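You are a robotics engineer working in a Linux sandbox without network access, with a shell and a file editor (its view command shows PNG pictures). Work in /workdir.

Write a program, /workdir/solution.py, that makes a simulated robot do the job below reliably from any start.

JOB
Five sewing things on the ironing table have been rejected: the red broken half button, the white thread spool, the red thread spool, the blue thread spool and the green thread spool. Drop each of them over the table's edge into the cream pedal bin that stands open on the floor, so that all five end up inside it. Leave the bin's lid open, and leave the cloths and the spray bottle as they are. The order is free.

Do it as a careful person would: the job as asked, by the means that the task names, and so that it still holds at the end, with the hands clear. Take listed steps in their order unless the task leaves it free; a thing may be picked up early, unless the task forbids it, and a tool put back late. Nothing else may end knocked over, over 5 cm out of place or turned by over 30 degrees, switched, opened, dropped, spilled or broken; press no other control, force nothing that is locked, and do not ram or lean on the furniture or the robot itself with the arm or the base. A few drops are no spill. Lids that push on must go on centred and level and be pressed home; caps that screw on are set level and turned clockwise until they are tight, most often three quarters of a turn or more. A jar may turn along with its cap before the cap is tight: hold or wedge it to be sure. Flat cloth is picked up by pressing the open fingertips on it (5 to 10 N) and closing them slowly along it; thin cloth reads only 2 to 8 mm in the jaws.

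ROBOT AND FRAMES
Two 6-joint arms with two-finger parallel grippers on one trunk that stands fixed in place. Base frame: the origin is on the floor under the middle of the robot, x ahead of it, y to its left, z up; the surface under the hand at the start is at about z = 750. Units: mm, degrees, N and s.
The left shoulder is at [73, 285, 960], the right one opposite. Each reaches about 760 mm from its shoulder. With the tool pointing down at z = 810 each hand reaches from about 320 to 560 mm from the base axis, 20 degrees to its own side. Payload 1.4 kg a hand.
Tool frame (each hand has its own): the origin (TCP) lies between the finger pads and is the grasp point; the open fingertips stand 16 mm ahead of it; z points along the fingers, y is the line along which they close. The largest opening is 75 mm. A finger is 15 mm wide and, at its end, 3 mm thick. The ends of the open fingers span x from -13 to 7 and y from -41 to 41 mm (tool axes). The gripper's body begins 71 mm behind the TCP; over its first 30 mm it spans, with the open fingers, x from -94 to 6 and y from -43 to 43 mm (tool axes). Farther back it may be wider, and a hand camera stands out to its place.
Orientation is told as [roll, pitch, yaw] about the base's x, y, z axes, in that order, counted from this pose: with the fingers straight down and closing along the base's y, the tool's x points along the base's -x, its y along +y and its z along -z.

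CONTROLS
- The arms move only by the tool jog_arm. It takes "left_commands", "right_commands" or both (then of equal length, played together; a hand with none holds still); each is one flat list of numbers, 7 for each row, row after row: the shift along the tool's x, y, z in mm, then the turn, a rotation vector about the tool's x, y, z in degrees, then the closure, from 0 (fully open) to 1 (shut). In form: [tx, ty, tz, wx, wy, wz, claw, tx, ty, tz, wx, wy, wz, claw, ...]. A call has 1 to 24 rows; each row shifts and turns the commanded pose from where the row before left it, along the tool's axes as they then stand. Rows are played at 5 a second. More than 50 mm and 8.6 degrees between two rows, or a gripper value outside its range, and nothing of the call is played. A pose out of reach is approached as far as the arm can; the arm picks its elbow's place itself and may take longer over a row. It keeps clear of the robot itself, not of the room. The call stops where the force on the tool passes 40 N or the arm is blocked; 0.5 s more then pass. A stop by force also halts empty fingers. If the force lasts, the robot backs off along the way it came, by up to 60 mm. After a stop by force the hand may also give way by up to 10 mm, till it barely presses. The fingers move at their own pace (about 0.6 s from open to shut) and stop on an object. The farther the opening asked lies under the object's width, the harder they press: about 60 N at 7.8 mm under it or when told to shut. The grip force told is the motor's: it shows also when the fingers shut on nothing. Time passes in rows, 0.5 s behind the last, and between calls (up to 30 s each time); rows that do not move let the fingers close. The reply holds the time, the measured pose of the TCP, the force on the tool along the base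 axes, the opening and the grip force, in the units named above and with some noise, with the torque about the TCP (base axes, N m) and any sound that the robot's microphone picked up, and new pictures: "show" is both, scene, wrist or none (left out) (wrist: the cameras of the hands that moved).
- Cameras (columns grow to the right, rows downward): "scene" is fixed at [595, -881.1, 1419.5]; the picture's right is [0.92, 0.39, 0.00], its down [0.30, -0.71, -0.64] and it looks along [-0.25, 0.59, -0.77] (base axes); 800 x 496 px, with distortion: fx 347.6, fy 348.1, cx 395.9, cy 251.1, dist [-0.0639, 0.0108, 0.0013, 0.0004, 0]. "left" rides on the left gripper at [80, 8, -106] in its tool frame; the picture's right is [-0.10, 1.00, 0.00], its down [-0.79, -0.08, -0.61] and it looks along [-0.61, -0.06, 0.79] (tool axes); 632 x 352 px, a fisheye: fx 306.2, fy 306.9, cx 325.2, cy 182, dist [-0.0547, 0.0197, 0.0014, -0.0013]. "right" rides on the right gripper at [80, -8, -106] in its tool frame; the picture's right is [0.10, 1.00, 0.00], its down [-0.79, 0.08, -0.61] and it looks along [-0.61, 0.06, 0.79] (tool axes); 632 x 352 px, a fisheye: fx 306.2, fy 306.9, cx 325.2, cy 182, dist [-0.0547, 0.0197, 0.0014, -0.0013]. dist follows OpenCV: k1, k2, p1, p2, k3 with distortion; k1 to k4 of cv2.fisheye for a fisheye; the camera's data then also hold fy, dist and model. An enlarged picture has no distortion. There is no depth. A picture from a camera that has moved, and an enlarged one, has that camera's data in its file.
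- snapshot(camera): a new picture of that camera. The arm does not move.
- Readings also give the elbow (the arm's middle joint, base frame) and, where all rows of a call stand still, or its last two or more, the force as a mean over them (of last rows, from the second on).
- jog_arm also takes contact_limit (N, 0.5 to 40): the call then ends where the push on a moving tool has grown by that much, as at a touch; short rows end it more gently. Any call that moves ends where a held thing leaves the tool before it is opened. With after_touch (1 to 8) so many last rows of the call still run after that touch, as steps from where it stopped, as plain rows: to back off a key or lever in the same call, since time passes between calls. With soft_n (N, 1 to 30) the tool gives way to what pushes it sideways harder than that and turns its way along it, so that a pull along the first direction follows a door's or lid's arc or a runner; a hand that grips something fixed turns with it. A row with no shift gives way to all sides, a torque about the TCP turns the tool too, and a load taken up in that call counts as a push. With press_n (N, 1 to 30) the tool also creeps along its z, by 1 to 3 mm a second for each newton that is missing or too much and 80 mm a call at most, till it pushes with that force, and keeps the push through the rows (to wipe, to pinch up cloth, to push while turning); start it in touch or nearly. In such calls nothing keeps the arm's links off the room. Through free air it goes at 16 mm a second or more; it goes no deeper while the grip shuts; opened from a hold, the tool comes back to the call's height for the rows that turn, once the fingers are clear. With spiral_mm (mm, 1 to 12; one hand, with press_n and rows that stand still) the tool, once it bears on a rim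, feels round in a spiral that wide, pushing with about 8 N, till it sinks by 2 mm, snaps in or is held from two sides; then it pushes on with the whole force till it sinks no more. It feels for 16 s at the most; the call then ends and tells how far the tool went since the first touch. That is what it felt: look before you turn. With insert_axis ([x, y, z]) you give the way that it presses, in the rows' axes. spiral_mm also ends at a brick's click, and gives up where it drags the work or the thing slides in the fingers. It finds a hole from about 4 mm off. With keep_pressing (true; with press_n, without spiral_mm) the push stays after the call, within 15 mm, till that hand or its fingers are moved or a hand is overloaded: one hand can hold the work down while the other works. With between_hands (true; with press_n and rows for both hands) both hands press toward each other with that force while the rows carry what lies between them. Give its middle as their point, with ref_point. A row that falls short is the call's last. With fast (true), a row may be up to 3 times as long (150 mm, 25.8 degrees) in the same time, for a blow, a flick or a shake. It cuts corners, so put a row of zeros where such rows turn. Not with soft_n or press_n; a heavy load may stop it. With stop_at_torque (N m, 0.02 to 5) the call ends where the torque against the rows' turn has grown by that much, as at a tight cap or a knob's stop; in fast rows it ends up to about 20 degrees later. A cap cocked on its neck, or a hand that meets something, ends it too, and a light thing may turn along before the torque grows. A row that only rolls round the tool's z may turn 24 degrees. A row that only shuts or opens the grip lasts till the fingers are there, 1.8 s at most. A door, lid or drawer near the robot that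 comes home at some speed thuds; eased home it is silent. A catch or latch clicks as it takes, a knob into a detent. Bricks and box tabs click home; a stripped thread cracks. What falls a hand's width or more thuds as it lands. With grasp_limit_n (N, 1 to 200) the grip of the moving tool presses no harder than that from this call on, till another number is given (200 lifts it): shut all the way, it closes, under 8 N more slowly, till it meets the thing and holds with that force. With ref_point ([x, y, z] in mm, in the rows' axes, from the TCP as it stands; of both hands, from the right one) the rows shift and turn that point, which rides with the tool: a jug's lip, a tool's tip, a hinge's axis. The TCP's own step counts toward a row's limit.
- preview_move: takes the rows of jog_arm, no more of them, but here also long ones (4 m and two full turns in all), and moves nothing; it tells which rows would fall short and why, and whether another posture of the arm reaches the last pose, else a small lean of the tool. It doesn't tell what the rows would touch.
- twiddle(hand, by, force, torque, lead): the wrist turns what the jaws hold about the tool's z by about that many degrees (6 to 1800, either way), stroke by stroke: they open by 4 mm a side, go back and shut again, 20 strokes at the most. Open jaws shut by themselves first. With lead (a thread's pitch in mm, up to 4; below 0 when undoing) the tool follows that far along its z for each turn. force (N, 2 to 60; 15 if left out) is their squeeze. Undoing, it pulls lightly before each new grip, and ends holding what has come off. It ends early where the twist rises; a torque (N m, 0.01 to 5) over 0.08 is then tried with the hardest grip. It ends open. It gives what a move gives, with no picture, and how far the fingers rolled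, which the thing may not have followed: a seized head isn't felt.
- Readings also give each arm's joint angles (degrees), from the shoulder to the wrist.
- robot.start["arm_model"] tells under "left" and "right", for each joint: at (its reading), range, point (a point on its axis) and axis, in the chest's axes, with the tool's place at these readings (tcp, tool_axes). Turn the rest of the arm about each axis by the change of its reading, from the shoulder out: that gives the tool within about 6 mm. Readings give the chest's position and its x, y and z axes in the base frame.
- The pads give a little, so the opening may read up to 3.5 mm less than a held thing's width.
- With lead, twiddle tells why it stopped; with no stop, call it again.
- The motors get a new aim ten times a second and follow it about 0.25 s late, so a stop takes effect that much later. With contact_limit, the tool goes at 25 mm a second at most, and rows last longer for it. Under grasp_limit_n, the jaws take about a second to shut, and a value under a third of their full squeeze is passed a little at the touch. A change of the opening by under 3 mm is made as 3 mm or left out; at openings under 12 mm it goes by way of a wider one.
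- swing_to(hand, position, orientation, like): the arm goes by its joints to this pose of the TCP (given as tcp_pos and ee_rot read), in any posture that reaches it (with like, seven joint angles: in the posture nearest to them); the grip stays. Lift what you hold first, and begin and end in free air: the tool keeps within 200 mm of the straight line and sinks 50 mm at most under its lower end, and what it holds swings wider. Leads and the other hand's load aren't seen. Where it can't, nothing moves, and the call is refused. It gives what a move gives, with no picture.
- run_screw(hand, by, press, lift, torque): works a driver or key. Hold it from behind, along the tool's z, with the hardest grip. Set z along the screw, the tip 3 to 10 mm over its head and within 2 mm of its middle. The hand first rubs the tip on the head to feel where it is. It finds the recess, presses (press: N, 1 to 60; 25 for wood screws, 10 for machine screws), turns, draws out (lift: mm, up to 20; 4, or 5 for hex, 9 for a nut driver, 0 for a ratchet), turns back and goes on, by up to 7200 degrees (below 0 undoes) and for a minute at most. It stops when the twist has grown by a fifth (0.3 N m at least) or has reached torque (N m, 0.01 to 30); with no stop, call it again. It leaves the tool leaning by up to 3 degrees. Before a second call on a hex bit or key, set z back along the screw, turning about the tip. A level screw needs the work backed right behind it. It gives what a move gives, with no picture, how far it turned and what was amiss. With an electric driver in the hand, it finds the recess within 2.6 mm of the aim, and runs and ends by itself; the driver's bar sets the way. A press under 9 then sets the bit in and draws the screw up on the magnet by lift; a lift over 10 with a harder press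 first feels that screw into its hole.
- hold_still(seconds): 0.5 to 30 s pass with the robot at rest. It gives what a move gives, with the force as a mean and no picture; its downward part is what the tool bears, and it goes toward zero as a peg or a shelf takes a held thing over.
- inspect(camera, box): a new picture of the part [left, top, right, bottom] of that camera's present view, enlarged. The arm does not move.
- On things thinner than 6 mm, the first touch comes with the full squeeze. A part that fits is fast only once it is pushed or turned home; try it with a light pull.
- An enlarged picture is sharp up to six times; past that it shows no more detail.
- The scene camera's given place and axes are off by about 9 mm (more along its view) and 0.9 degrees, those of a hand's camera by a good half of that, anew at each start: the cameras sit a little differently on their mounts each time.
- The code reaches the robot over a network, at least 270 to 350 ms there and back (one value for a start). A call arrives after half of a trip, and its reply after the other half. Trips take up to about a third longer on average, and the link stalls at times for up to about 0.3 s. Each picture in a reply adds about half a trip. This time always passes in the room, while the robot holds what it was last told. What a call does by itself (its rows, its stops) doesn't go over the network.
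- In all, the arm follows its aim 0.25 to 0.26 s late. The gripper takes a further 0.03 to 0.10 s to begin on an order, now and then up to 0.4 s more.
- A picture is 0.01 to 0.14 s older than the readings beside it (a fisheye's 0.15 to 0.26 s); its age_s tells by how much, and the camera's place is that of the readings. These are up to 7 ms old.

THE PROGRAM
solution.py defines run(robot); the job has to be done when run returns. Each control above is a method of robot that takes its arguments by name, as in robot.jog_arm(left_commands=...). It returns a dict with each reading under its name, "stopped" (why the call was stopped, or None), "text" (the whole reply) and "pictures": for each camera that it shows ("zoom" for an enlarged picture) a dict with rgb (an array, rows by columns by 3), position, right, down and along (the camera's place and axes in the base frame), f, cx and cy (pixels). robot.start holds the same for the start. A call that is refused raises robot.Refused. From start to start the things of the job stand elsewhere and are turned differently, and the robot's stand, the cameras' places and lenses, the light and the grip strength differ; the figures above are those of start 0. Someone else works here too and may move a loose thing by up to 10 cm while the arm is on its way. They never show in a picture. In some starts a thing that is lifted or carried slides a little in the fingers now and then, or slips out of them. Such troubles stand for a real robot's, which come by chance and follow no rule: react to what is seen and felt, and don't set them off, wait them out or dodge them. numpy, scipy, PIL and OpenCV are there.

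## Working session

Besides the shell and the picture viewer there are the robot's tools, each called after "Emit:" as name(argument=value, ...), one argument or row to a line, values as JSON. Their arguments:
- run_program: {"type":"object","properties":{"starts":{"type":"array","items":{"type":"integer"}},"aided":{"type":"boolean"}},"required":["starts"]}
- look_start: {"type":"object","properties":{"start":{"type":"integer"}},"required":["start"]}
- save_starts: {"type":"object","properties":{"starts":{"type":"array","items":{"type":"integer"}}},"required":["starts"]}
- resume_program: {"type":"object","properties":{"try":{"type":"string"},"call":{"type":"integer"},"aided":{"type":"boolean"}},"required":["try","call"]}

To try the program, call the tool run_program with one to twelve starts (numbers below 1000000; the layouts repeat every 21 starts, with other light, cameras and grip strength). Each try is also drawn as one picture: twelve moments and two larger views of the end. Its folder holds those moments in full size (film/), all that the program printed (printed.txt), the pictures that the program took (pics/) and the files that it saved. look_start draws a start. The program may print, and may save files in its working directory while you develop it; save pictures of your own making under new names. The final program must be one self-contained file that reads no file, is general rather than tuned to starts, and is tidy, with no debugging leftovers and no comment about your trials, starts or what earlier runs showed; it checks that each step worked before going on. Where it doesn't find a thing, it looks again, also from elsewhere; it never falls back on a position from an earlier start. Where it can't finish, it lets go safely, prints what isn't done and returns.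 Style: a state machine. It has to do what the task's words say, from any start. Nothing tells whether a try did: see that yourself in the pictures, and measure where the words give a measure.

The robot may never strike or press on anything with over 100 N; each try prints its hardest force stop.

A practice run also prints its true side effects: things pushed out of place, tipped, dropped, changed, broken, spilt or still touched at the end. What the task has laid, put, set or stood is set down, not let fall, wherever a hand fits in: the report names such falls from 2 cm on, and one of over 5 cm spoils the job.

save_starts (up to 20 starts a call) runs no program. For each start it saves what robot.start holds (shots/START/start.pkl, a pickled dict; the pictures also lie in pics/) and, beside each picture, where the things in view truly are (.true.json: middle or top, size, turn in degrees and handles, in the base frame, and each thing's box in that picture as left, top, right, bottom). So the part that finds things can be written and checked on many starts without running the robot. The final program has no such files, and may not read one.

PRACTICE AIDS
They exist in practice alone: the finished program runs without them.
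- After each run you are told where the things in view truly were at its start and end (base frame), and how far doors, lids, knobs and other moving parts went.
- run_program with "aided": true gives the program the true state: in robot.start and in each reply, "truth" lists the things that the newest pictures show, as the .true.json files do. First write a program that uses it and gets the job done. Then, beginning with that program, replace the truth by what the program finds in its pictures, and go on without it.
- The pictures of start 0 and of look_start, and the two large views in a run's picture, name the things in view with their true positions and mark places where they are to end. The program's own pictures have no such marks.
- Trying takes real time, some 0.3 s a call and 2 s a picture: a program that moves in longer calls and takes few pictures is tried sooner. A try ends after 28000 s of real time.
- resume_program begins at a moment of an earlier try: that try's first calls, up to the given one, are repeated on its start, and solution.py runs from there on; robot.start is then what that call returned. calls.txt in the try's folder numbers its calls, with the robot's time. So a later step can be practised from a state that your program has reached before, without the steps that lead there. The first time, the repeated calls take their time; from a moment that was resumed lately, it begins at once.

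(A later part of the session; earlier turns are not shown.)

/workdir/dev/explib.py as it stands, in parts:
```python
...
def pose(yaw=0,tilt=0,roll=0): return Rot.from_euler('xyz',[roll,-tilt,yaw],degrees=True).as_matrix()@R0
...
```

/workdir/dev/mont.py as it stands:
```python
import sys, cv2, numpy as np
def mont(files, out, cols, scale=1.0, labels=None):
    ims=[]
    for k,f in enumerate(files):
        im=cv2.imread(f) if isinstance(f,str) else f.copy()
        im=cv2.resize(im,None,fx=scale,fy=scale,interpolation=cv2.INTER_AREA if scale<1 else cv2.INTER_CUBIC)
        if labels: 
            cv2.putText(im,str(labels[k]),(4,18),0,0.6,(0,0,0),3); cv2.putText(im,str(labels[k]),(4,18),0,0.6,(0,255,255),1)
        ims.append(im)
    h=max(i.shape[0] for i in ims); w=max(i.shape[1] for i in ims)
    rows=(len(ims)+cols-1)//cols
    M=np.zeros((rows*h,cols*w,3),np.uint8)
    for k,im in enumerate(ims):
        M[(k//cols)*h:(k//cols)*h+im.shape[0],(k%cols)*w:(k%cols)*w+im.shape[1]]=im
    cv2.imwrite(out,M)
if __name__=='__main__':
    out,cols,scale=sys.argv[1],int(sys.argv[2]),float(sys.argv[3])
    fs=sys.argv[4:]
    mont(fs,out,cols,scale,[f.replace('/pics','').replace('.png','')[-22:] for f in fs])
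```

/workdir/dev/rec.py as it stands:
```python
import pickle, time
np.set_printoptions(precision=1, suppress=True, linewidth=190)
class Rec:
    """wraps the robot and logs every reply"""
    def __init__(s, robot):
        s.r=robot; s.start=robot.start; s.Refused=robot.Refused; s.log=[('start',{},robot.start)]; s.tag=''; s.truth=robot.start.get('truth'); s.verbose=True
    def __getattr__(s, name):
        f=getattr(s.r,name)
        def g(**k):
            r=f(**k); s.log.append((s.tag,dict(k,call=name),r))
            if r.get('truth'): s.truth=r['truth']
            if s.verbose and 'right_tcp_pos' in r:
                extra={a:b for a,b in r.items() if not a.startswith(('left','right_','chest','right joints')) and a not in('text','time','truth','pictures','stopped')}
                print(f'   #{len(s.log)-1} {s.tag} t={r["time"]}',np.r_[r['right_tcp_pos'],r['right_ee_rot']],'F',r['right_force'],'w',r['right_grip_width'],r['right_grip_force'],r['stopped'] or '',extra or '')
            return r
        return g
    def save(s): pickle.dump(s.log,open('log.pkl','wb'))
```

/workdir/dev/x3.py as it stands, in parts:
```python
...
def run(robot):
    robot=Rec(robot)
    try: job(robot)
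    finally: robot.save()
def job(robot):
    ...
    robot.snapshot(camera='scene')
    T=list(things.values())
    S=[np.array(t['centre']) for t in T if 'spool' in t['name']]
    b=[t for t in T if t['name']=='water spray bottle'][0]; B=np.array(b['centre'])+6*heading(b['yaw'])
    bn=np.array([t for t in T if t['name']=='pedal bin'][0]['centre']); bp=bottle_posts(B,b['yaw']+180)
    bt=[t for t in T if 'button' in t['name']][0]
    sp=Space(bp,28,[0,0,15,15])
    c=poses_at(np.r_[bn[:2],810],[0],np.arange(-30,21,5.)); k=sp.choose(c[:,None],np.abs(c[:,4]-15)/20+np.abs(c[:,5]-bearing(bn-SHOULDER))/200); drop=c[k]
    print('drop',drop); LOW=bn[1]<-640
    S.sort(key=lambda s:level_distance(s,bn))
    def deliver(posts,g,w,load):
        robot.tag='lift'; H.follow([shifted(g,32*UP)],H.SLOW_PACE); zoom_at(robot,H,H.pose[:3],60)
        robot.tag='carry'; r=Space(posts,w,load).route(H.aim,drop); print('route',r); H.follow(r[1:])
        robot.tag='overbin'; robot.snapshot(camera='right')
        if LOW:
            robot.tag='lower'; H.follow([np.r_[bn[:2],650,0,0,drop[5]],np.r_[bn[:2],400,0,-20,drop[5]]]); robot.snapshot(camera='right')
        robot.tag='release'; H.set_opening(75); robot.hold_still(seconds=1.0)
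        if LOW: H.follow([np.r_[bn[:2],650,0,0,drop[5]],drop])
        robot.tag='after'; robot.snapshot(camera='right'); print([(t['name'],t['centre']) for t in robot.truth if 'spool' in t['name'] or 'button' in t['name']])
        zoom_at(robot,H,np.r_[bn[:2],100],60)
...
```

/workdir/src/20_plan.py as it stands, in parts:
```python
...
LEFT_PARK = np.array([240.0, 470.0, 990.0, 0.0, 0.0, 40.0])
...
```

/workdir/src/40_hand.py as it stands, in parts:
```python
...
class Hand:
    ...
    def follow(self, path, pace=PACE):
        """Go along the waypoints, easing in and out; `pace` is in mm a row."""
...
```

Emit:
run_program(
  starts=[1,40,9,14],
  aided=true,
)

```text
start 1: the program ran to its end; ended at 245 s after 127 calls; force stops 0; side effects: none; picture: runs/006_start1/film.png
truly, at the start (base frame, mm): thread spool middle [381.0, -296.0, 771.0], turned 2.0 degrees; pedal bin middle [230.0, -646.0, 172.0], turned -128.0 degrees; thread spool middle [600.0, -47.0, 771.0], turned -7.0 degrees; thread spool middle [488.0, -113.0, 771.0], turned 53.0 degrees; thread spool middle [356.0, -96.0, 771.0], turned 70.0 degrees; broken half button middle [436.0, -160.0, 752.0], turned -48.0 degrees; water spray bottle trigger middle [446.0, -467.0, 930.0], turned to -0.0 degrees (shut 0.0, open 20.0); water spray bottle middle [424.0, -445.0, 862.0], turned 135.0 degrees; yellow duster middle [505.0, -363.0, 753.0], its own corners [[509.0, -263.0, 753.0], [409.0, -358.0, 754.0], [500.0, -460.0, 753.0], [600.0, -365.0, 755.0]], 100% lying open; blue tray cloth middle [596.0, -474.0, 752.0], its own corners [[615.0, -359.0, 751.0], [606.0, -368.0, 752.0], [613.0, -368.0, 753.0], [619.0, -372.0, 753.0]], 26% lying open
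truly, at the end (base frame, mm): thread spool middle [265.0, -689.0, 38.0], turned -150.0 degrees; pedal bin middle [230.0, -646.0, 172.0], turned -128.0 degrees; thread spool middle [186.0, -575.0, 38.0], turned -171.0 degrees; thread spool middle [169.0, -715.0, 38.0], turned -49.0 degrees; thread spool middle [240.0, -650.0, 45.0], turned -27.0 degrees; broken half button middle [247.0, -563.0, 26.0], turned 11.0 degrees; water spray bottle middle [424.0, -445.0, 862.0], turned 135.0 degrees; water spray bottle trigger middle [446.0, -467.0, 930.0], turned to -0.0 degrees (shut 0.0, open 20.0); pedal bin lid middle [346.0, -737.0, 474.0], turned to 94.0 degrees (shut 0.0, open 94.0); yellow duster middle [505.0, -363.0, 753.0], its own corners [[509.0, -263.0, 753.0], [409.0, -358.0, 754.0], [500.0, -460.0, 753.0], [600.0, -365.0, 755.0]], 100% lying open; blue tray cloth middle [596.0, -474.0, 752.0], its own corners [[615.0, -359.0, 751.0], [606.0, -368.0, 752.0], [613.0, -368.0, 753.0], [619.0, -372.0, 753.0]], 26% lying open
truly, parts that move: water spray bottle trigger turns from 0 (shut) to 20 (open) degrees: -0 at the start, -0 to -0 on the way, -0 at the end; pedal bin lid turns from 0 (shut) to 94 (open) degrees: 94 at the start, 94 to 94 on the way, 94 at the end; pedal turns from 0 (shut) to 6 (open) degrees: -0 at the start, -0 to -0 on the way, -0 at the end
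48.0 grasp [ 436.  -160.   765.     0.     0.   -44.6]
   #98 approach t=198.4 [ 437.2 -159.7  836.3    0.7    0.1  -44.3] F [-6.8, -2.6, 0.8] w 40.0 0.1  
   #101 down t=201.9 [ 438.7 -159.7  784.3    0.5   -0.1  -44.8] F [-0.7, 0.3, 1.6] w 40.0 0.0  
   #102 down t=203.0 [ 436.4 -160.6  780.    -0.2    0.   -44.8] F [0.3, -0.7, 2.3] w 40.0 0.1  
   #104 touch t=205.0 [ 435.1 -160.9  777.2   -0.3    0.1  -44.8] F [-0.8, -1.4, 1.0] w 40.0 0.0  
   #105 touch t=206.5 [ 435.6 -160.6  774.6   -0.3    0.1  -44.8] F [-0.3, 0.3, 1.1] w 40.0 0.0  
   #106 touch t=207.9 [ 435.  -160.5  771.1   -0.4    0.1  -44.8] F [0.8, -0.8, 1.5] w 40.0 0.0  
   #107 touch t=209.4 [ 435.  -160.7  767.4   -0.5    0.2  -44.8] F [-0.6, -0.7, 1.3] w 40.0 0.0  
   #108 touch t=210.9 [ 435.1 -160.2  767.    -0.4    0.2  -44.8] F [-2.2, -1.2, 3.6] w 40.0 0.0  
   #109 touch t=212.4 [ 435.2 -160.1  767.    -0.4    0.2  -44.8] F [-2.6, -1.8, 3.9] w 40.0 0.2  
   #110 touch t=213.8 [ 435.2 -160.1  766.8   -0.4    0.2  -44.8] F [-1.8, -2.0, 5.0] w 40.0 0.1  
   #111 touch t=215.3 [ 435.3 -160.2  766.5   -0.4    0.2  -44.8] F [-4.6, -0.5, 6.7] w 39.7 0.0  
   #112 touch t=216.8 [ 435.3 -160.2  766.5   -0.4    0.2  -44.7] F [-0.7, -1.8, 8.1] w 39.7 0.1  
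   #114 shut t=220.2 [ 440.8 -156.2  765.7    1.3    0.   -44.8] F [-1.1, -1.4, 8.7] w 13.4 15.7  
   #115 shut t=221.6 [ 440.8 -156.1  765.7    1.3    0.   -44.8] F [-1.6, -2.1, 9.0] w 13.4 16.3  
   #117 lift t=224.3 [ 432.7 -160.8  790.1   -0.8    1.   -44.8] F [-2.6, -1.1, -2.0] w 13.4 16.6  
route [[ 436.  -160.   797.     0.     0.   -44.6]
 [ 304.5 -279.4  878.5   -6.1    2.9  -45. ]
 [ 246.9 -355.3  902.9    0.1    5.1  -40.4]
 [ 217.3 -496.3  869.     5.4   11.3  -55. ]
 [ 230.  -646.   810.     0.    15.   -63.8]]
   #119 carry t=231.6 [ 231.7 -644.5  811.9    0.4   14.6  -63.6] F [-3.6, 8.6, 0.6] w 13.4 16.4  
   #121 lower t=235.9 [ 229.9 -648.3  404.2    0.3  -20.   -63.7] F [-1.9, 1.7, 4.5] w 13.4 16.4  
   #123 release t=238.4 [ 229.8 -648.6  404.5    0.3  -20.   -63.7] F [1.4, -0.2, -1.5] w 74.9 0.1  {'heard': 'thud'}
   #124 release t=240.2 [ 229.7 -648.6  404.5    0.3  -20.   -63.7] F [-0.4, -1.5, -1.1] w 74.9 0.1  
   #125 release t=244.0 [ 232.  -646.   804.9   -0.1   15.4  -63.7] F [2.3, -3.8, -1.5] w 74.9 0.0  
[('thread spool', [265.0, -689.0, 38.0]), ('thread spool', [186.0, -575.0, 38.0]), ('thread spool', [169.0, -715.0, 38.0]), ('thread spool', [240.0, -650.0, 45.0]), ('broken half button', [247.0, -563.0, 26.0])]

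start 40: the program ran to its end; ended at 214 s after 115 calls; force stops 0; side effects: thread was dropped, not set down; thread was dropped, not set down; thread was dropped, not set down; picture: runs/006_start40/film.png
truly, at the start (base frame, mm): thread spool middle [465.0, 18.0, 771.0], turned -124.0 degrees; pedal bin middle [583.0, -255.0, 172.0], turned -103.0 degrees; thread spool middle [386.0, 163.0, 771.0], turned 162.0 degrees; thread spool middle [285.0, 150.0, 771.0], turned 115.0 degrees; thread spool middle [383.0, 6.0, 771.0], turned -130.0 degrees; broken half button middle [378.0, 190.0, 752.0], turned 168.0 degrees; water spray bottle middle [565.0, -115.0, 862.0], turned 180.0 degrees; water spray bottle trigger middle [596.0, -115.0, 930.0], turned to -0.0 degrees (shut 0.0, open 20.0); yellow duster middle [564.0, 0.0, 753.0], its own corners [[496.0, 74.0, 753.0], [492.0, -64.0, 754.0], [629.0, -72.0, 753.0], [633.0, 66.0, 755.0]], 100% lying open; handkerchief middle [626.0, 224.0, 751.0], its own corners [[501.0, 355.0, 751.0], [492.0, 117.0, 752.0], [735.0, 104.0, 752.0], [744.0, 341.0, 751.0]], 100% lying open; blue tray cloth middle [706.0, -14.0, 752.0], its own corners [[638.0, 81.0, 751.0], [639.0, 68.0, 752.0], [644.0, 73.0, 753.0], [651.0, 74.0, 753.0]], 26% lying open
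truly, at the end (base frame, mm): thread spool middle [534.0, -294.0, 38.0], turned 165.0 degrees; pedal bin middle [583.0, -255.0, 172.0], turned -103.0 degrees; thread spool middle [580.0, -186.0, 38.0], turned 17.0 degrees; thread spool middle [601.0, -216.0, 38.0], turned -30.0 degrees; thread spool middle [639.0, -212.0, 38.0], turned -51.0 degrees; broken half button middle [355.0, 196.0, 752.0], turned 124.0 degrees; water spray bottle middle [565.0, -115.0, 862.0], turned 180.0 degrees; water spray bottle trigger middle [596.0, -115.0, 930.0], turned to -0.0 degrees (shut 0.0, open 20.0); yellow duster middle [564.0, 0.0, 753.0], its own corners [[496.0, 74.0, 753.0], [492.0, -64.0, 754.0], [629.0, -72.0, 753.0], [633.0, 66.0, 755.0]], 100% lying open; blue tray cloth middle [706.0, -14.0, 752.0], its own corners [[638.0, 81.0, 751.0], [639.0, 68.0, 752.0], [644.0, 73.0, 753.0], [651.0, 74.0, 753.0]], 26% lying open; pedal bin lid middle [727.0, -288.0, 474.0], turned to 94.0 degrees (shut 0.0, open 94.0)
truly, parts that move: water spray bottle trigger turns from 0 (shut) to 20 (open) degrees: -0 at the start, -0 to -0 on the way, -0 at the end; pedal bin lid turns from 0 (shut) to 94 (open) degrees: 94 at the start, 94 to 94 on the way, 94 at the end
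2.9, -4.0, 0.2] w 39.8 0.0  
   #85 approach t=170.0 [373.4 185.7 839.1   0.3 -32.2  21.4] F [-2.2, -4.9, 0.9] w 39.8 0.0  
   #88 down t=173.3 [376.1 192.1 784.9   0.7 -33.1  21.8] F [1.1, 2.1, 2.0] w 39.8 0.1  
   #89 down t=174.3 [373.3 187.7 774.7  -0.1 -32.5  22.4] F [-1.9, -2.9, 0.3] w 39.8 0.0  
   #90 down t=175.4 [373.1 186.4 774.1  -0.4 -32.5  22.4] F [5.0, 9.7, -1.8] w 39.8 0.1  
   #91 down t=176.4 [373.3 187.  777.7  -0.5 -32.3  22.5] F [-4.5, -9.9, 0.0] w 39.8 0.1  
   #92 down t=177.5 [373.6 187.3 779.6  -0.4 -32.4  22.5] F [1.2, 0.2, 0.1] w 39.8 0.1  
   #94 touch t=179.5 [373.8 187.8 779.4  -0.4 -32.4  22.4] F [-0.5, -0.3, 0.4] w 39.8 0.1  
   #95 touch t=180.9 [374.5 189.2 779.7  -0.1 -32.7  22.3] F [1.3, 0.3, 1.2] w 39.8 0.1  
   #96 touch t=182.4 [374.5 189.1 778.1   0.  -32.8  22.2] F [0.1, 0.4, 1.5] w 39.8 0.1  
   #97 touch t=183.9 [374.9 190.1 777.8   0.2 -33.1  22.1] F [-0.6, -1.4, 1.8] w 39.8 0.1  
   #98 touch t=185.6 [375.6 191.2 778.    0.5 -33.3  22. ] F [0.0, -0.2, 2.2] w 39.8 0.1  
   #99 touch t=187.1 [375.4 191.  773.1   0.3 -33.2  22.1] F [1.0, 0.9, 0.9] w 39.8 0.0  
   #100 touch t=188.6 [375.2 190.9 770.2   0.3 -33.2  22. ] F [-0.1, 0.4, 1.6] w 39.8 0.0  
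   #101 touch t=190.0 [375.  190.2 765.3   0.1 -33.   22.1] F [0.2, 0.2, 2.3] w 39.8 0.1  
   #102 touch t=191.5 [375.5 191.2 764.9   0.4 -33.2  22. ] F [-1.1, -1.3, 1.3] w 39.8 0.1  
   #104 shut t=195.3 [377.2 190.8 763.8  -0.3 -33.6  21.9] F [-0.9, -2.7, 1.1] w 0.0 0.6  
   #105 shut t=196.7 [377.2 190.8 763.7  -0.3 -33.6  21.9] F [-1.9, -2.8, 2.0] w 0.0 0.1  
   #107 lift t=199.3 [373.9 182.9 784.1  -1.8 -32.   22.7] F [0.0, -0.6, -3.2] w 0.0 0.0  
route [[ 373.7  188.2  796.8    0.   -32.5   22. ]
 [ 386.3   62.8  804.1    4.7  -18.5  -13.8]
 [ 408.2  -98.2  835.6   19.1   -4.5  -70.3]
 [ 521.3 -238.2  810.3   11.4   17.6  -87.2]
 [ 583.  -255.   810.     0.    15.  -105.1]]
   #109 carry t=205.5 [400.8 -40.6 820.8  13.4  -9.6 -50.1] F [5.7, 3.8, -1.6] w 0.0 0.0  
   #110 carry t=209.2 [ 582.4 -253.2  816.4    0.4   15.2 -104.3] F [-9.3, 0.9, 1.0] w 0.0 0.1  
   #112 release t=211.2 [ 583.5 -253.7  814.2    0.4   15.1 -104.3] F [6.7, -0.7, -1.3] w 74.5 0.1  
   #113 release t=213.2 [ 583.3 -253.8  813.8    0.4   15.1 -104.4] F [0.6, 0.9, 0.6] w 74.5 0.1  
[('thread spool', [534.0, -294.0, 38.0]), ('thread spool', [580.0, -186.0, 38.0]), ('thread spool', [601.0, -216.0, 38.0]), ('thread spool', [639.0, -212.0, 38.0]), ('broken half button', [355.0, 196.0, 752.0])]

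start 9: the program ran to its end; ended at 215 s after 115 calls; force stops 0; side effects: thread was dropped, not set down; thread was dropped, not set down; thread was dropped, not set down; thread was dropped, not set down; picture: runs/006_start9/film.png
truly, at the start (base frame, mm): thread spool middle [276.0, -393.0, 771.0], turned 129.0 degrees; pedal bin middle [260.0, -590.0, 172.0], turned 148.0 degrees; thread spool middle [421.0, -203.0, 771.0], turned -161.0 degrees; thread spool middle [299.0, -192.0, 771.0], turned 52.0 degrees; thread spool middle [232.0, -136.0, 771.0], turned 81.0 degrees; broken half button middle [265.0, -162.0, 752.0], turned 49.0 degrees; water spray bottle trigger middle [375.0, -467.0, 930.0], turned to -0.0 degrees (shut 0.0, open 20.0); water spray bottle middle [354.0, -445.0, 862.0], turned 135.0 degrees; yellow duster middle [434.0, -363.0, 753.0], its own corners [[438.0, -263.0, 753.0], [339.0, -358.0, 754.0], [430.0, -460.0, 753.0], [529.0, -365.0, 755.0]], 100% lying open; blue tray cloth middle [525.0, -474.0, 752.0], its own corners [[544.0, -359.0, 751.0], [535.0, -368.0, 752.0], [542.0, -368.0, 753.0], [548.0, -372.0, 753.0]], 26% lying open; handkerchief middle [637.0, -248.0, 751.0], its own corners [[640.0, -68.0, 751.0], [466.0, -229.0, 752.0], [628.0, -411.0, 752.0], [803.0, -249.0, 751.0]], 100% lying open
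truly, at the end (base frame, mm): thread spool middle [322.0, -625.0, 38.0], turned 48.0 degrees; pedal bin middle [260.0, -590.0, 172.0], turned 148.0 degrees; thread spool middle [266.0, -493.0, 38.0], turned -95.0 degrees; thread spool middle [198.0, -511.0, 45.0], turned 110.0 degrees; thread spool middle [234.0, -533.0, 38.0], turned -83.0 degrees; broken half button middle [303.0, -145.0, 752.0], turned -18.0 degrees; water spray bottle middle [354.0, -445.0, 862.0], turned 135.0 degrees; water spray bottle trigger middle [375.0, -467.0, 930.0], turned to -0.0 degrees (shut 0.0, open 20.0); yellow duster middle [434.0, -363.0, 753.0], its own corners [[438.0, -263.0, 753.0], [339.0, -358.0, 754.0], [430.0, -460.0, 753.0], [529.0, -365.0, 755.0]], 100% lying open; blue tray cloth middle [525.0, -474.0, 752.0], its own corners [[544.0, -359.0, 751.0], [535.0, -368.0, 752.0], [542.0, -368.0, 753.0], [548.0, -372.0, 753.0]], 26% lying open; pedal bin lid middle [181.0, -715.0, 474.0], turned to 94.0 degrees (shut 0.0, open 94.0)
truly, parts that move: water spray bottle trigger turns from 0 (shut) to 20 (open) degrees: -0 at the start, -0 to -0 on the way, -0 at the end; pedal bin lid turns from 0 (shut) to 94 (open) degrees: 94 at the start, 94 to 94 on the way, 94 at the end
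 approach t=166.8 [ 471.6 -483.9  842.9   -2.3   13.8   42.8] F [-7.9, 1.7, -1.9] w 40.0 0.0  
   #87 approach t=171.0 [ 265.8 -163.3  833.7   -0.3    0.5   48.9] F [3.8, 0.7, -0.3] w 40.0 0.0  
   #90 down t=174.0 [ 267.3 -159.5  784.9   -0.5   -0.9   48.9] F [0.0, -0.4, 2.9] w 40.0 0.0  
   #91 down t=175.1 [ 265.  -160.8  782.2   -0.1   -0.6   48.9] F [0.5, 0.6, 1.7] w 40.0 0.1  
   #92 down t=176.1 [ 264.2 -162.   779.5    0.3   -0.2   48.8] F [-0.6, 0.5, 0.8] w 40.0 0.1  
   #94 touch t=178.0 [ 265.  -161.6  776.8    0.3   -0.3   48.8] F [-0.8, 0.4, 1.2] w 40.0 0.1  
   #95 touch t=179.5 [ 264.1 -162.6  773.5    0.3   -0.2   48.8] F [-1.3, 0.1, 1.6] w 40.0 0.0  
   #96 touch t=181.0 [ 264.9 -162.4  770.9    0.3   -0.3   48.8] F [0.2, 1.1, 1.5] w 40.0 0.2  
   #97 touch t=182.4 [ 264.6 -162.1  766.7    0.3   -0.3   48.8] F [-0.1, -0.1, 2.1] w 40.0 0.0  
   #98 touch t=183.9 [ 264.1 -162.5  765.3    0.3   -0.3   48.8] F [-0.6, 0.8, 3.0] w 40.0 0.1  
   #99 touch t=185.4 [ 264.2 -162.2  765.     0.2   -0.4   48.8] F [-1.5, -0.8, 4.9] w 40.0 0.1  
   #100 touch t=186.8 [ 264.4 -162.2  764.8    0.2   -0.4   48.8] F [-2.5, -1.3, 8.1] w 40.0 0.1  
   #101 touch t=188.3 [ 264.4 -162.1  764.6    0.2   -0.4   48.8] F [-3.4, -1.7, 10.8] w 40.0 0.1  
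   #102 touch t=189.8 [ 264.6 -162.2  764.3    0.2   -0.2   48.8] F [-4.2, -1.1, 13.9] w 40.0 0.1  
   #104 shut t=194.8 [ 266.5 -161.3  764.     0.2    0.    48.9] F [0.9, 2.3, 12.6] w 0.0 43.4  
   #105 shut t=196.1 [ 266.4 -161.4  763.9    0.1    0.    48.9] F [-0.2, 0.6, 13.6] w 0.0 43.3  
   #107 lift t=198.6 [ 262.5 -163.2  794.     0.3    1.    49. ] F [0.3, -0.1, -2.7] w 0.0 42.9  
route [[ 265.  -162.   797.     0.     0.    48.9]
 [ 421.  -279.4  797.3    7.8    1.8   93.6]
 [ 482.8 -439.6  798.8    5.3    3.8   61.1]
 [ 391.9 -578.4  806.8    9.5    4.3  -14.5]
 [ 260.  -590.   810.     0.    15.   -55.4]]
   #109 carry t=205.3 [ 459.  -475.6  805.6    5.8    3.9   41.5] F [-7.9, 3.7, 0.7] w 0.0 43.0  
   #110 carry t=209.6 [ 260.  -588.2  808.3    0.4   15.3  -54.8] F [-1.7, 1.6, -0.6] w 0.0 43.1  
   #112 release t=211.6 [ 259.7 -587.9  808.7    0.3   15.4  -55. ] F [1.9, -2.7, -0.2] w 75.0 0.1  
   #113 release t=213.4 [ 259.7 -587.9  808.7    0.3   15.4  -55. ] F [1.7, -1.9, 0.1] w 75.0 0.0  
[('thread spool', [322.0, -625.0, 38.0]), ('thread spool', [266.0, -493.0, 38.0]), ('thread spool', [198.0, -511.0, 45.0]), ('thread spool', [234.0, -533.0, 38.0]), ('broken half button', [303.0, -145.0, 752.0])]

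start 14: the program crashed; ended at 1 s after 1 calls; force stops 0; side effects: none; picture: runs/006_start14/film.png
truly, at the start (base frame, mm): thread spool middle [339.0, -389.0, 771.0], turned 145.0 degrees; pedal bin middle [312.0, -588.0, 172.0], turned 31.0 degrees; thread spool middle [448.0, -149.0, 771.0], turned -128.0 degrees; thread spool middle [331.0, -274.0, 771.0], turned -142.0 degrees; thread spool middle [241.0, -274.0, 771.0], turned 168.0 degrees; broken half button middle [361.0, -224.0, 752.0], turned -68.0 degrees; water spray bottle trigger middle [411.0, -502.0, 930.0], turned to -0.0 degrees (shut 0.0, open 20.0); water spray bottle middle [389.0, -481.0, 862.0], turned 135.0 degrees; yellow duster middle [470.0, -399.0, 753.0], its own corners [[474.0, -298.0, 753.0], [374.0, -393.0, 754.0], [465.0, -496.0, 753.0], [565.0, -400.0, 755.0]], 100% lying open; blue tray cloth middle [560.0, -509.0, 752.0], its own corners [[579.0, -394.0, 751.0], [571.0, -403.0, 752.0], [578.0, -403.0, 753.0], [583.0, -407.0, 753.0]], 26% lying open
truly, at the end (base frame, mm): thread spool middle [339.0, -389.0, 771.0], turned 145.0 degrees; pedal bin middle [312.0, -588.0, 172.0], turned 31.0 degrees; thread spool middle [448.0, -149.0, 771.0], turned -128.0 degrees; thread spool middle [331.0, -274.0, 771.0], turned -142.0 degrees; thread spool middle [241.0, -274.0, 771.0], turned 168.0 degrees; broken half button middle [361.0, -224.0, 752.0], turned -68.0 degrees; water spray bottle trigger middle [411.0, -502.0, 930.0], turned to -0.0 degrees (shut 0.0, open 20.0); water spray bottle middle [389.0, -481.0, 862.0], turned 135.0 degrees; yellow duster middle [470.0, -399.0, 753.0], its own corners [[474.0, -298.0, 753.0], [374.0,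 -393.0, 754.0], [465.0, -496.0, 753.0], [565.0, -400.0, 755.0]], 100% lying open; blue tray cloth middle [560.0, -509.0, 752.0], its own corners [[579.0, -394.0, 751.0], [571.0, -403.0, 752.0], [578.0, -403.0, 753.0], [583.0, -407.0, 753.0]], 26% lying open
truly, parts that move: water spray bottle trigger turns from 0 (shut) to 20 (open) degrees: -0 at the start, -0 to -0 on the way, -0 at the end
   #1 park t=1.1 [ 266.6 -400.2 1004.4   -0.4   -0.1   -0.2] F [1.3, -0.4, 0.7] w 75.0 0.0  
Traceback (most recent call last):
  File "solution.py", line 334, in run
    try: job(robot)
         ~~~^^^^^^^
  File "solution.py", line 339, in job
    L.follow([np.r_[L.pose[:2],990,0,0,0],np.r_[300,max(L.pose[1],280),990,0,0,20],LEFT_PARK])
    ~~~~~~~~^^^^^^^^^^^^^^^^^^^^^^^^^^^^^^^^^^^^^^^^^^^^^^^^^^^^^^^^^^^^^^^^^^^^^^^^^^^^^^^^^^
  File "solution.py", line 284, in follow
    raise Blocked(self.reply["stopped"] or "out of reach")
<run_path>.Blocked: out of reach
```

```bash
cd /workdir && cat > dev/lg.py <<'EOF'
import pickle,sys,cv2,numpy as np
sys.path.insert(0,'/workdir/dev')
from mont import mont
def pics(run,tags=None):
    log=pickle.load(open(f'/workdir/runs/{run}/log.pkl','rb')); out=[]
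    for i,(tag,k,r) in enumerate(log):
        for c,p in (r.get('pictures') or {}).items():
            if tags is None or tag in tags or f'{tag}:{c}' in tags: out.append((f'{run[-7:]} {i} {tag}',c,p,r))
    return out
def show(P,out,cols,scale): mont([cv2.cvtColor(p[2]['rgb'],cv2.COLOR_RGB2BGR) for p in P],out,cols,scale,[p[0] for p in P])
EOF
python3 - <<'EOF'
import sys; sys.path.insert(0,'dev')
from lg import *
P=[]
for r in ('005_start0','006_start1','006_start9','006_start40'): P+=pics(r,['bpre:zoom','bnear','bat','bshut'])
show(P,'view/a.png',4,0.6)
EOF
```

```text
(no output)
```

View /workdir/view/a.png

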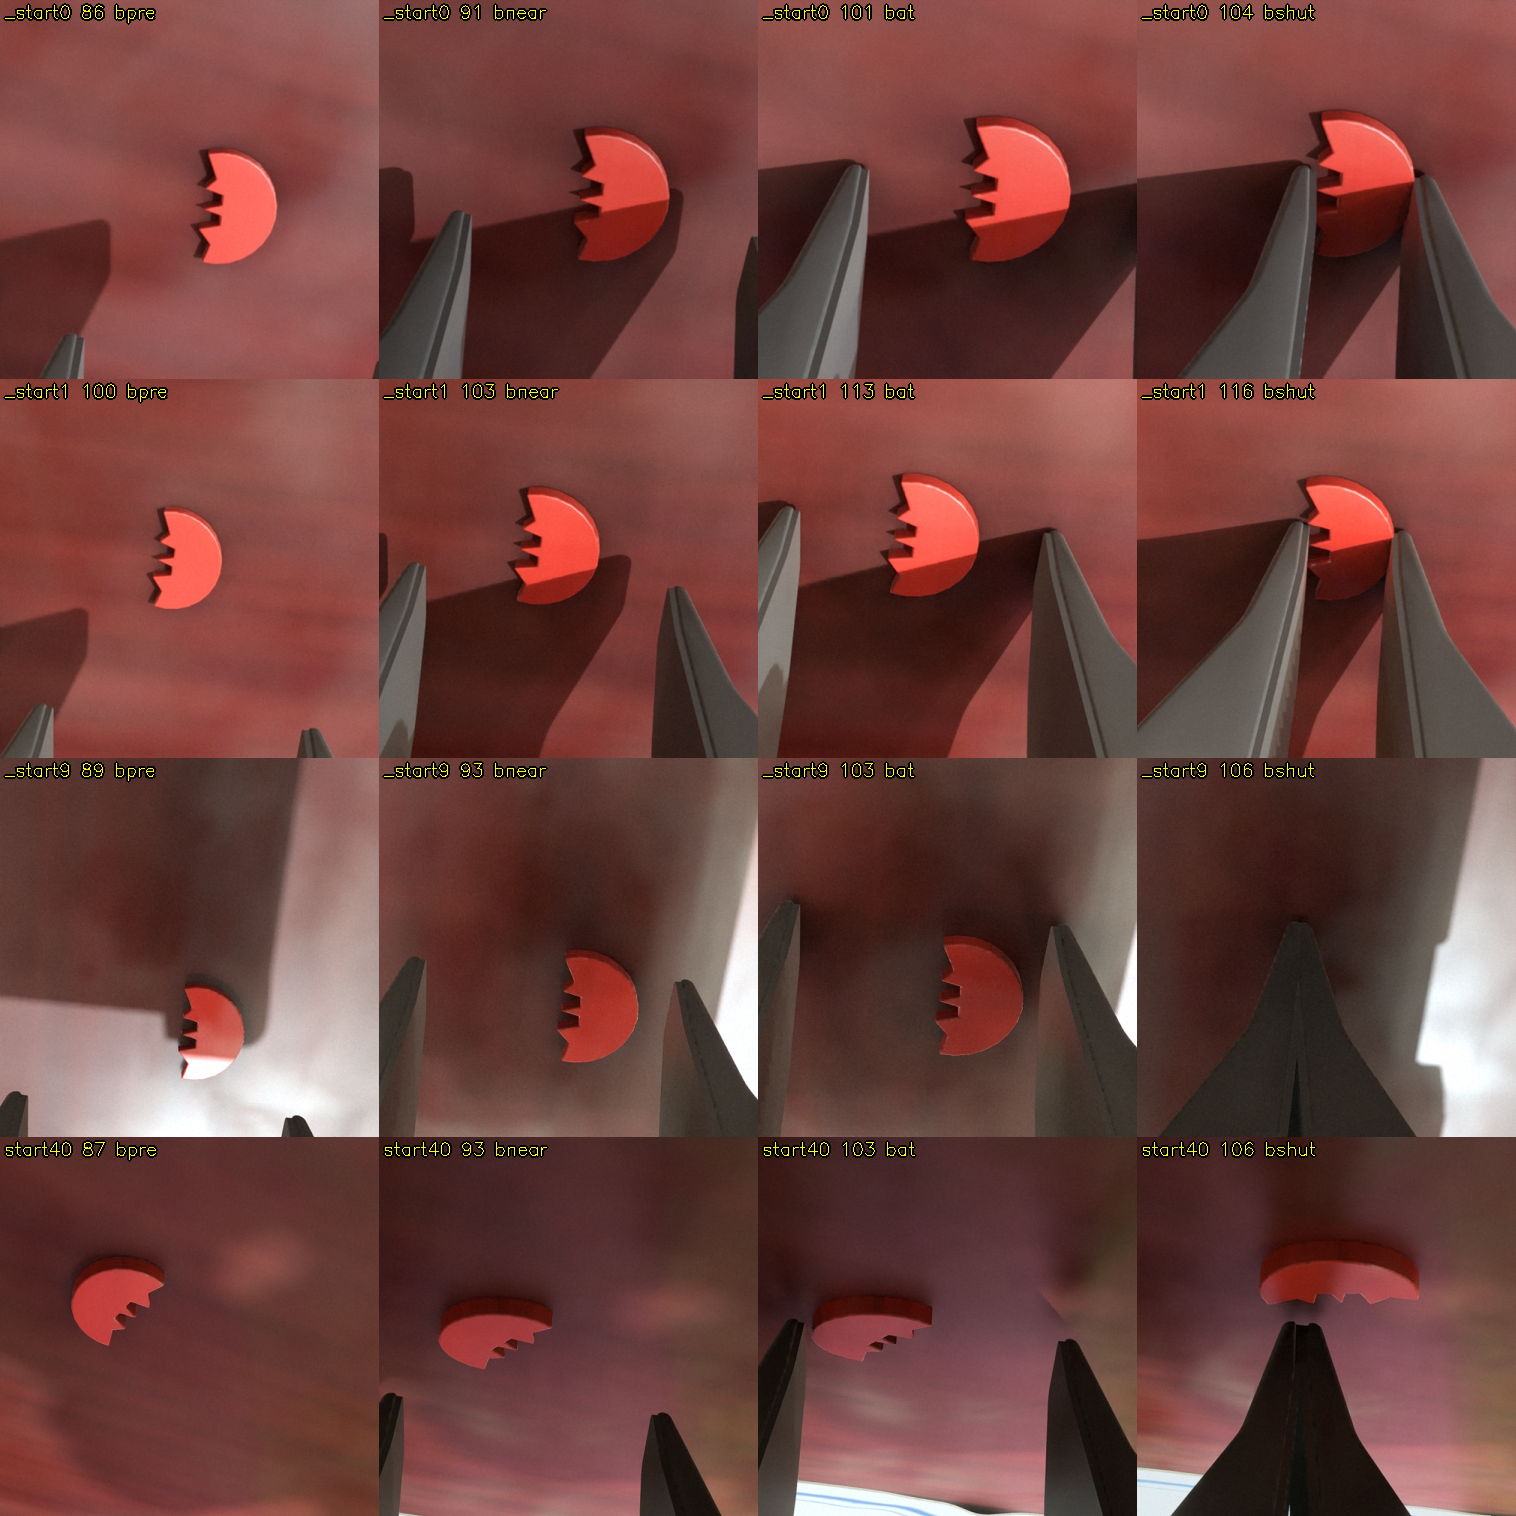

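```bash
cd /workdir && python3 - <<'EOF'
import sys; sys.path.insert(0,'dev')
from lg import *
P=[]
for r in ('006_start1','006_start9','006_start40'): P+=pics(r,['pre:zoom','at'])
show(P,'view/a.png',8,0.38)
P=[]
for r in ('005_start0','005_start2','005_start19','006_start9','006_start40'): P+=pics(r,['survey:right'])[:1]+pics(r,['overbin'])[:1]+pics(r,['after:right'])[-1:]
P+=pics('006_start1',['overbin'])[:1]+pics('006_start1',['lower'])[:1]+pics('006_start1',['lower'])[-1:]
show(P,'view/b.png',3,0.9)
EOF
```

```text
(no output)
```

View /workdir/view/a.png

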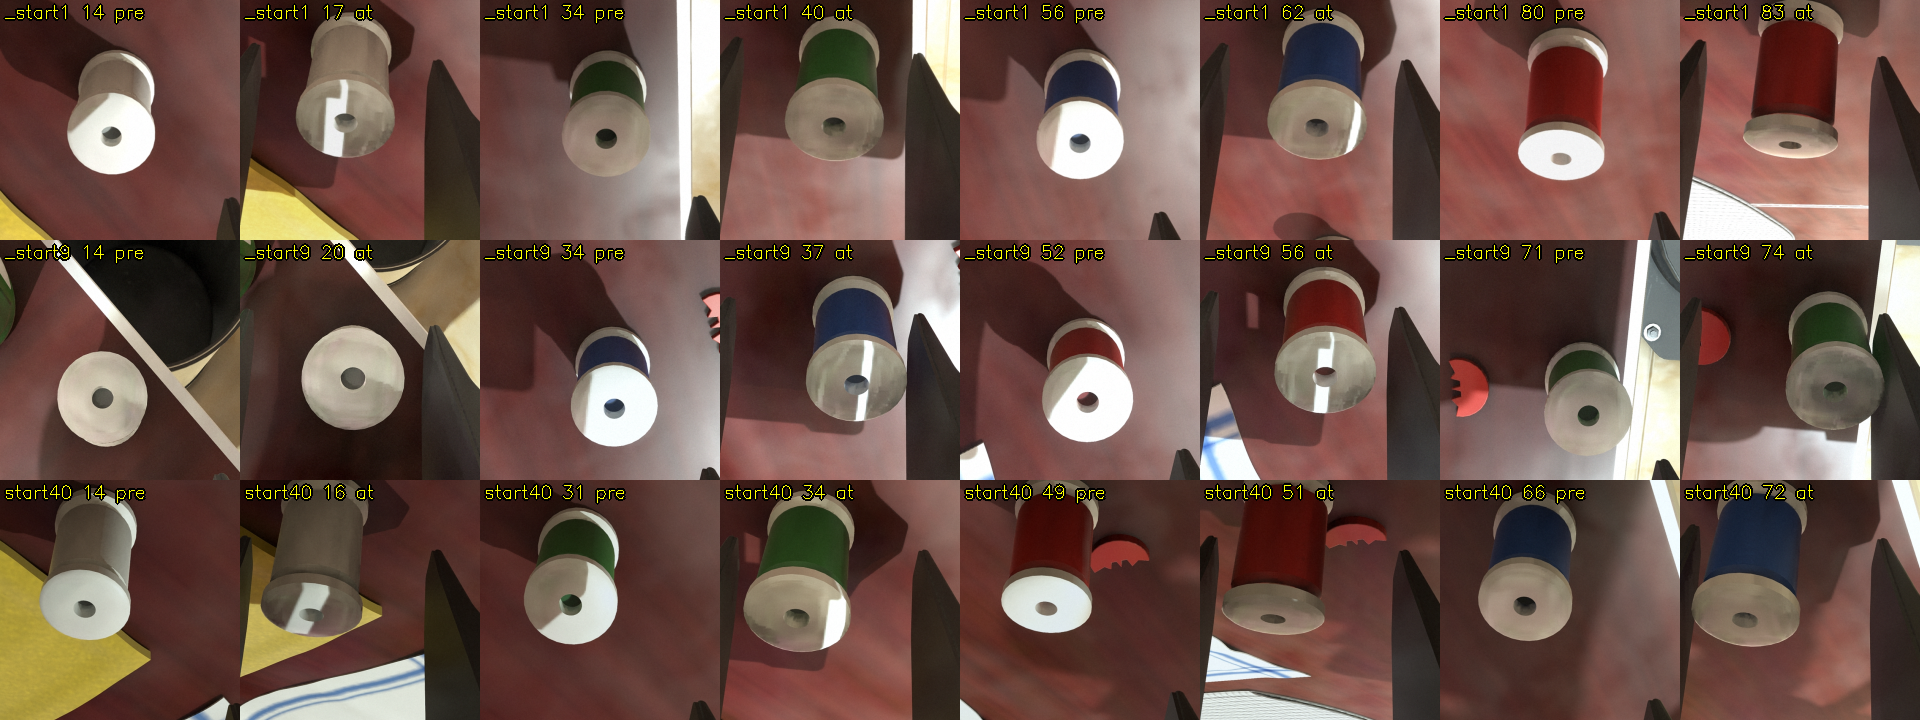

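View /workdir/view/b.png

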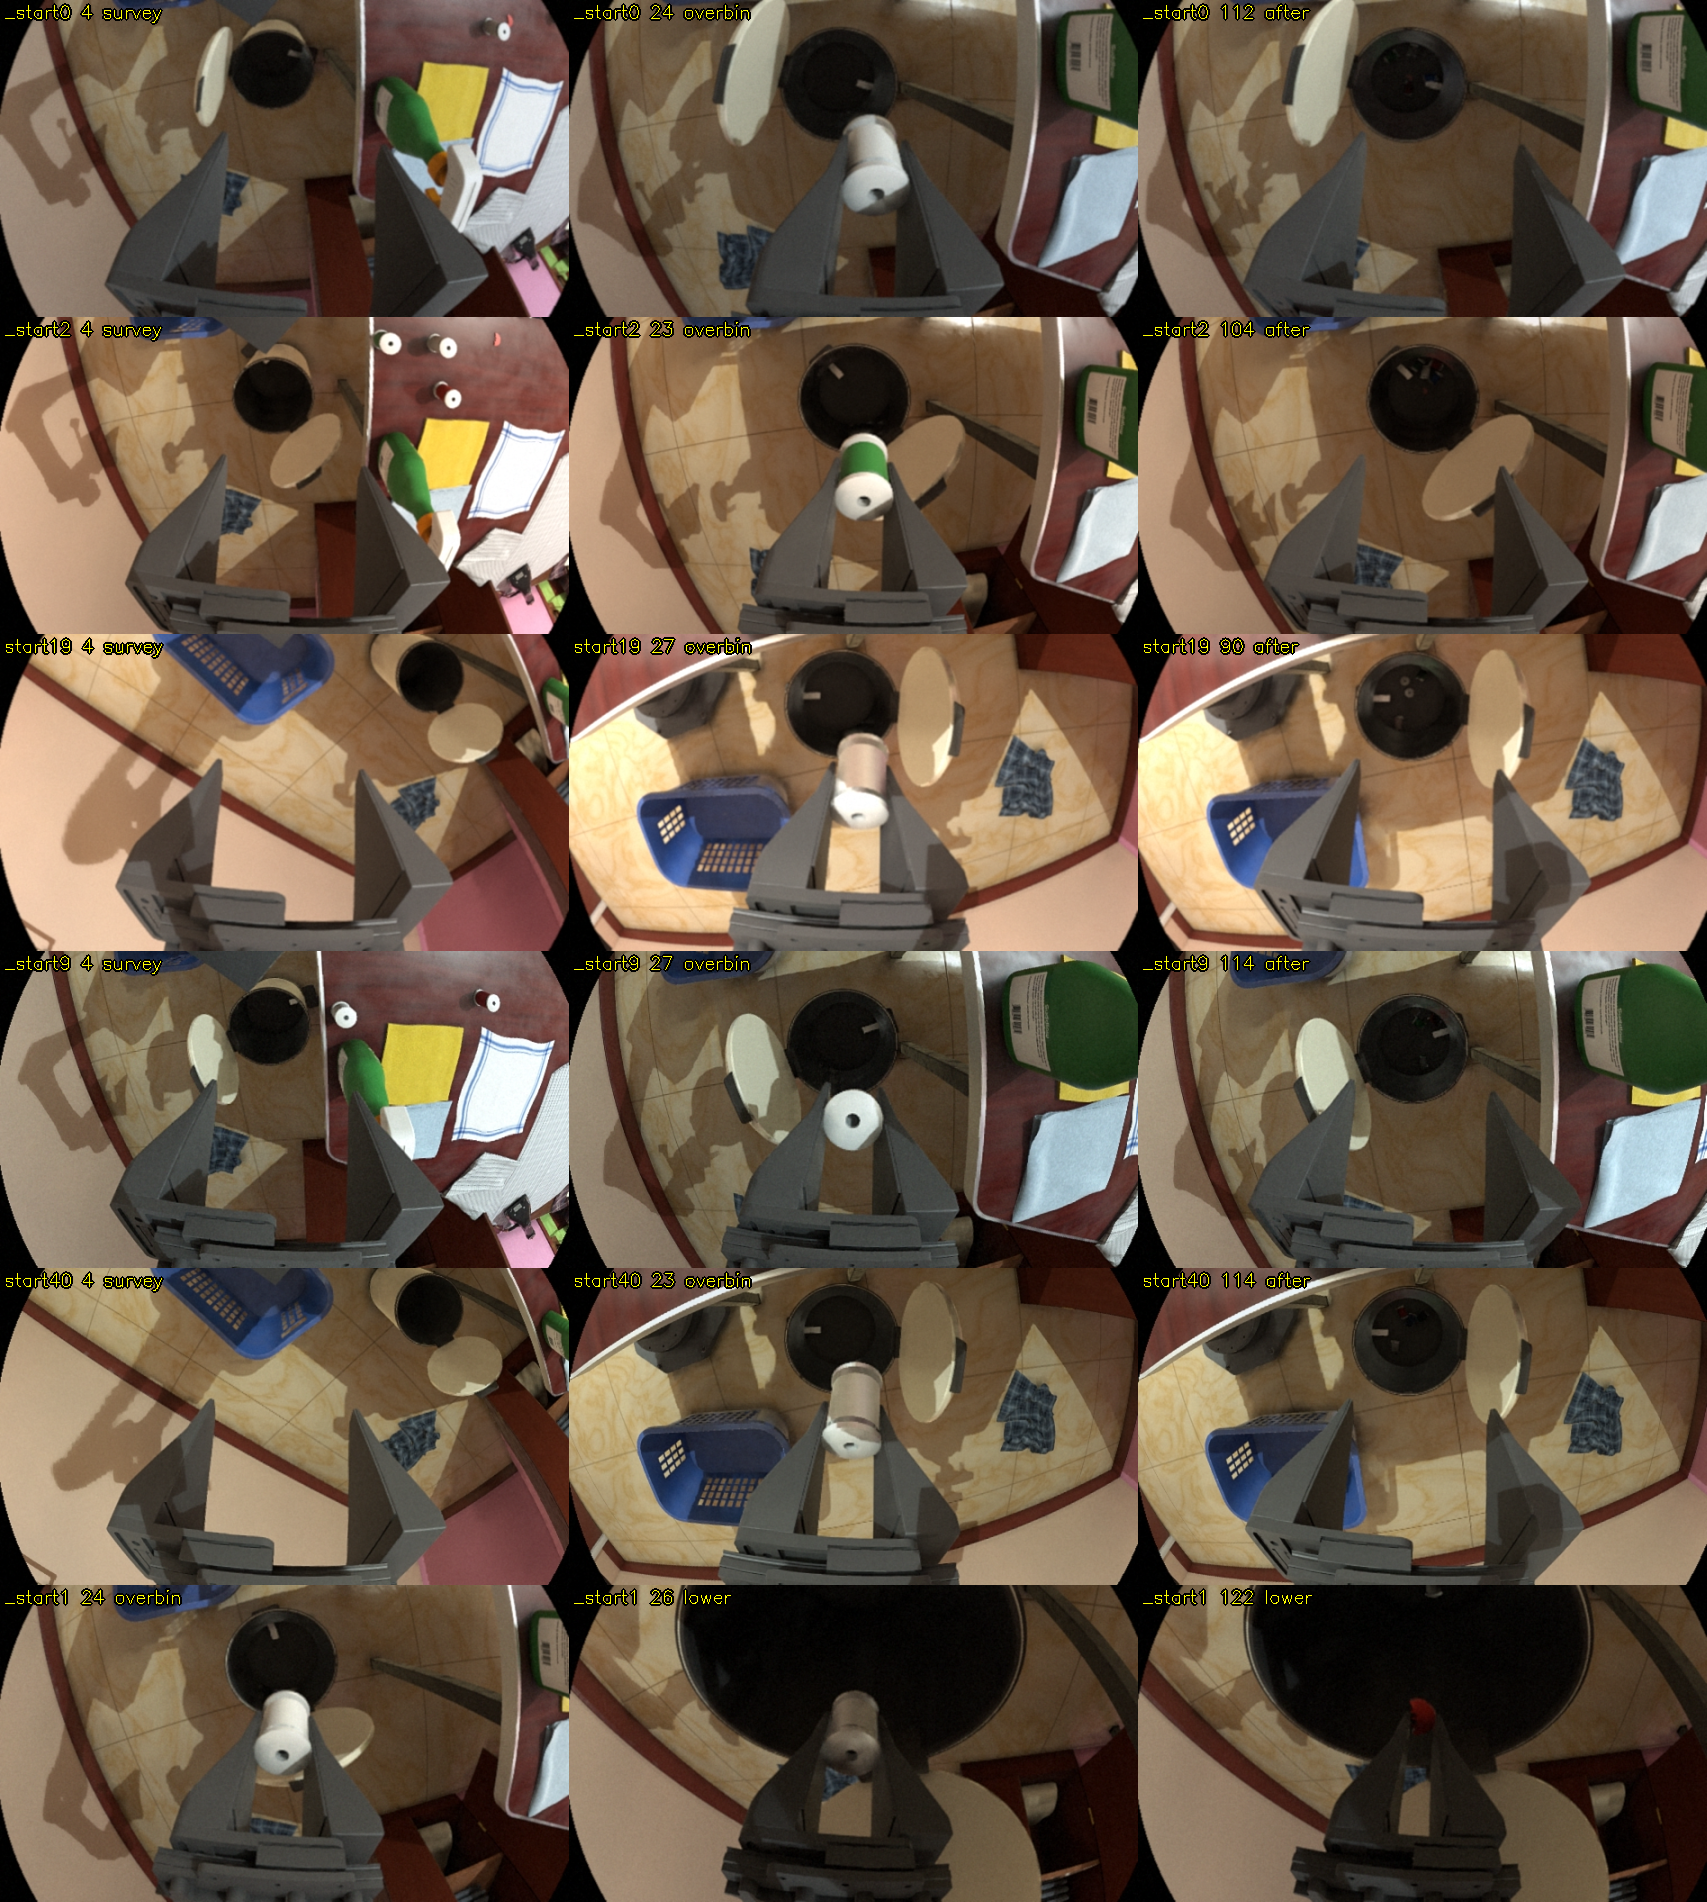

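```bash
cd /workdir && python3 - <<'EOF'
s=open('dev/x3.py').read()
s=s.replace("H.follow([np.r_[bn[:2],650,0,0,drop[5]],np.r_[bn[:2],400,0,-20,drop[5]]]); robot.snapshot(camera='right')","z=HEIGHTS.pop(0); print('HEIGHT',z); H.follow([np.r_[bn[:2],z,0,-10 if z<600 else 0,drop[5]]]); robot.snapshot(camera='right')")
s=s.replace("if LOW: H.follow([np.r_[bn[:2],650,0,0,drop[5]],drop])","if LOW: H.follow([drop])")
s=s.replace("LOW=bn[1]<-640","LOW=bn[1]<-640 and bn[0]<231; HEIGHTS=[480,560,640,720,600]")
s=s.replace("L.follow([np.r_[L.pose[:2],990,0,0,0],np.r_[300,max(L.pose[1],280),990,0,0,20],LEFT_PARK])","L.follow([np.r_[285,max(L.pose[1],150),L.pose[2],0,0,0],np.r_[290,max(L.pose[1],300),990,0,0,20],LEFT_PARK])")
open('dev/x3.py','w').write(s)
EOF
cat src/10_head.py src/20_plan.py src/40_hand.py dev/rec.py dev/x3.py > solution.py
```

```text
(no output)
```

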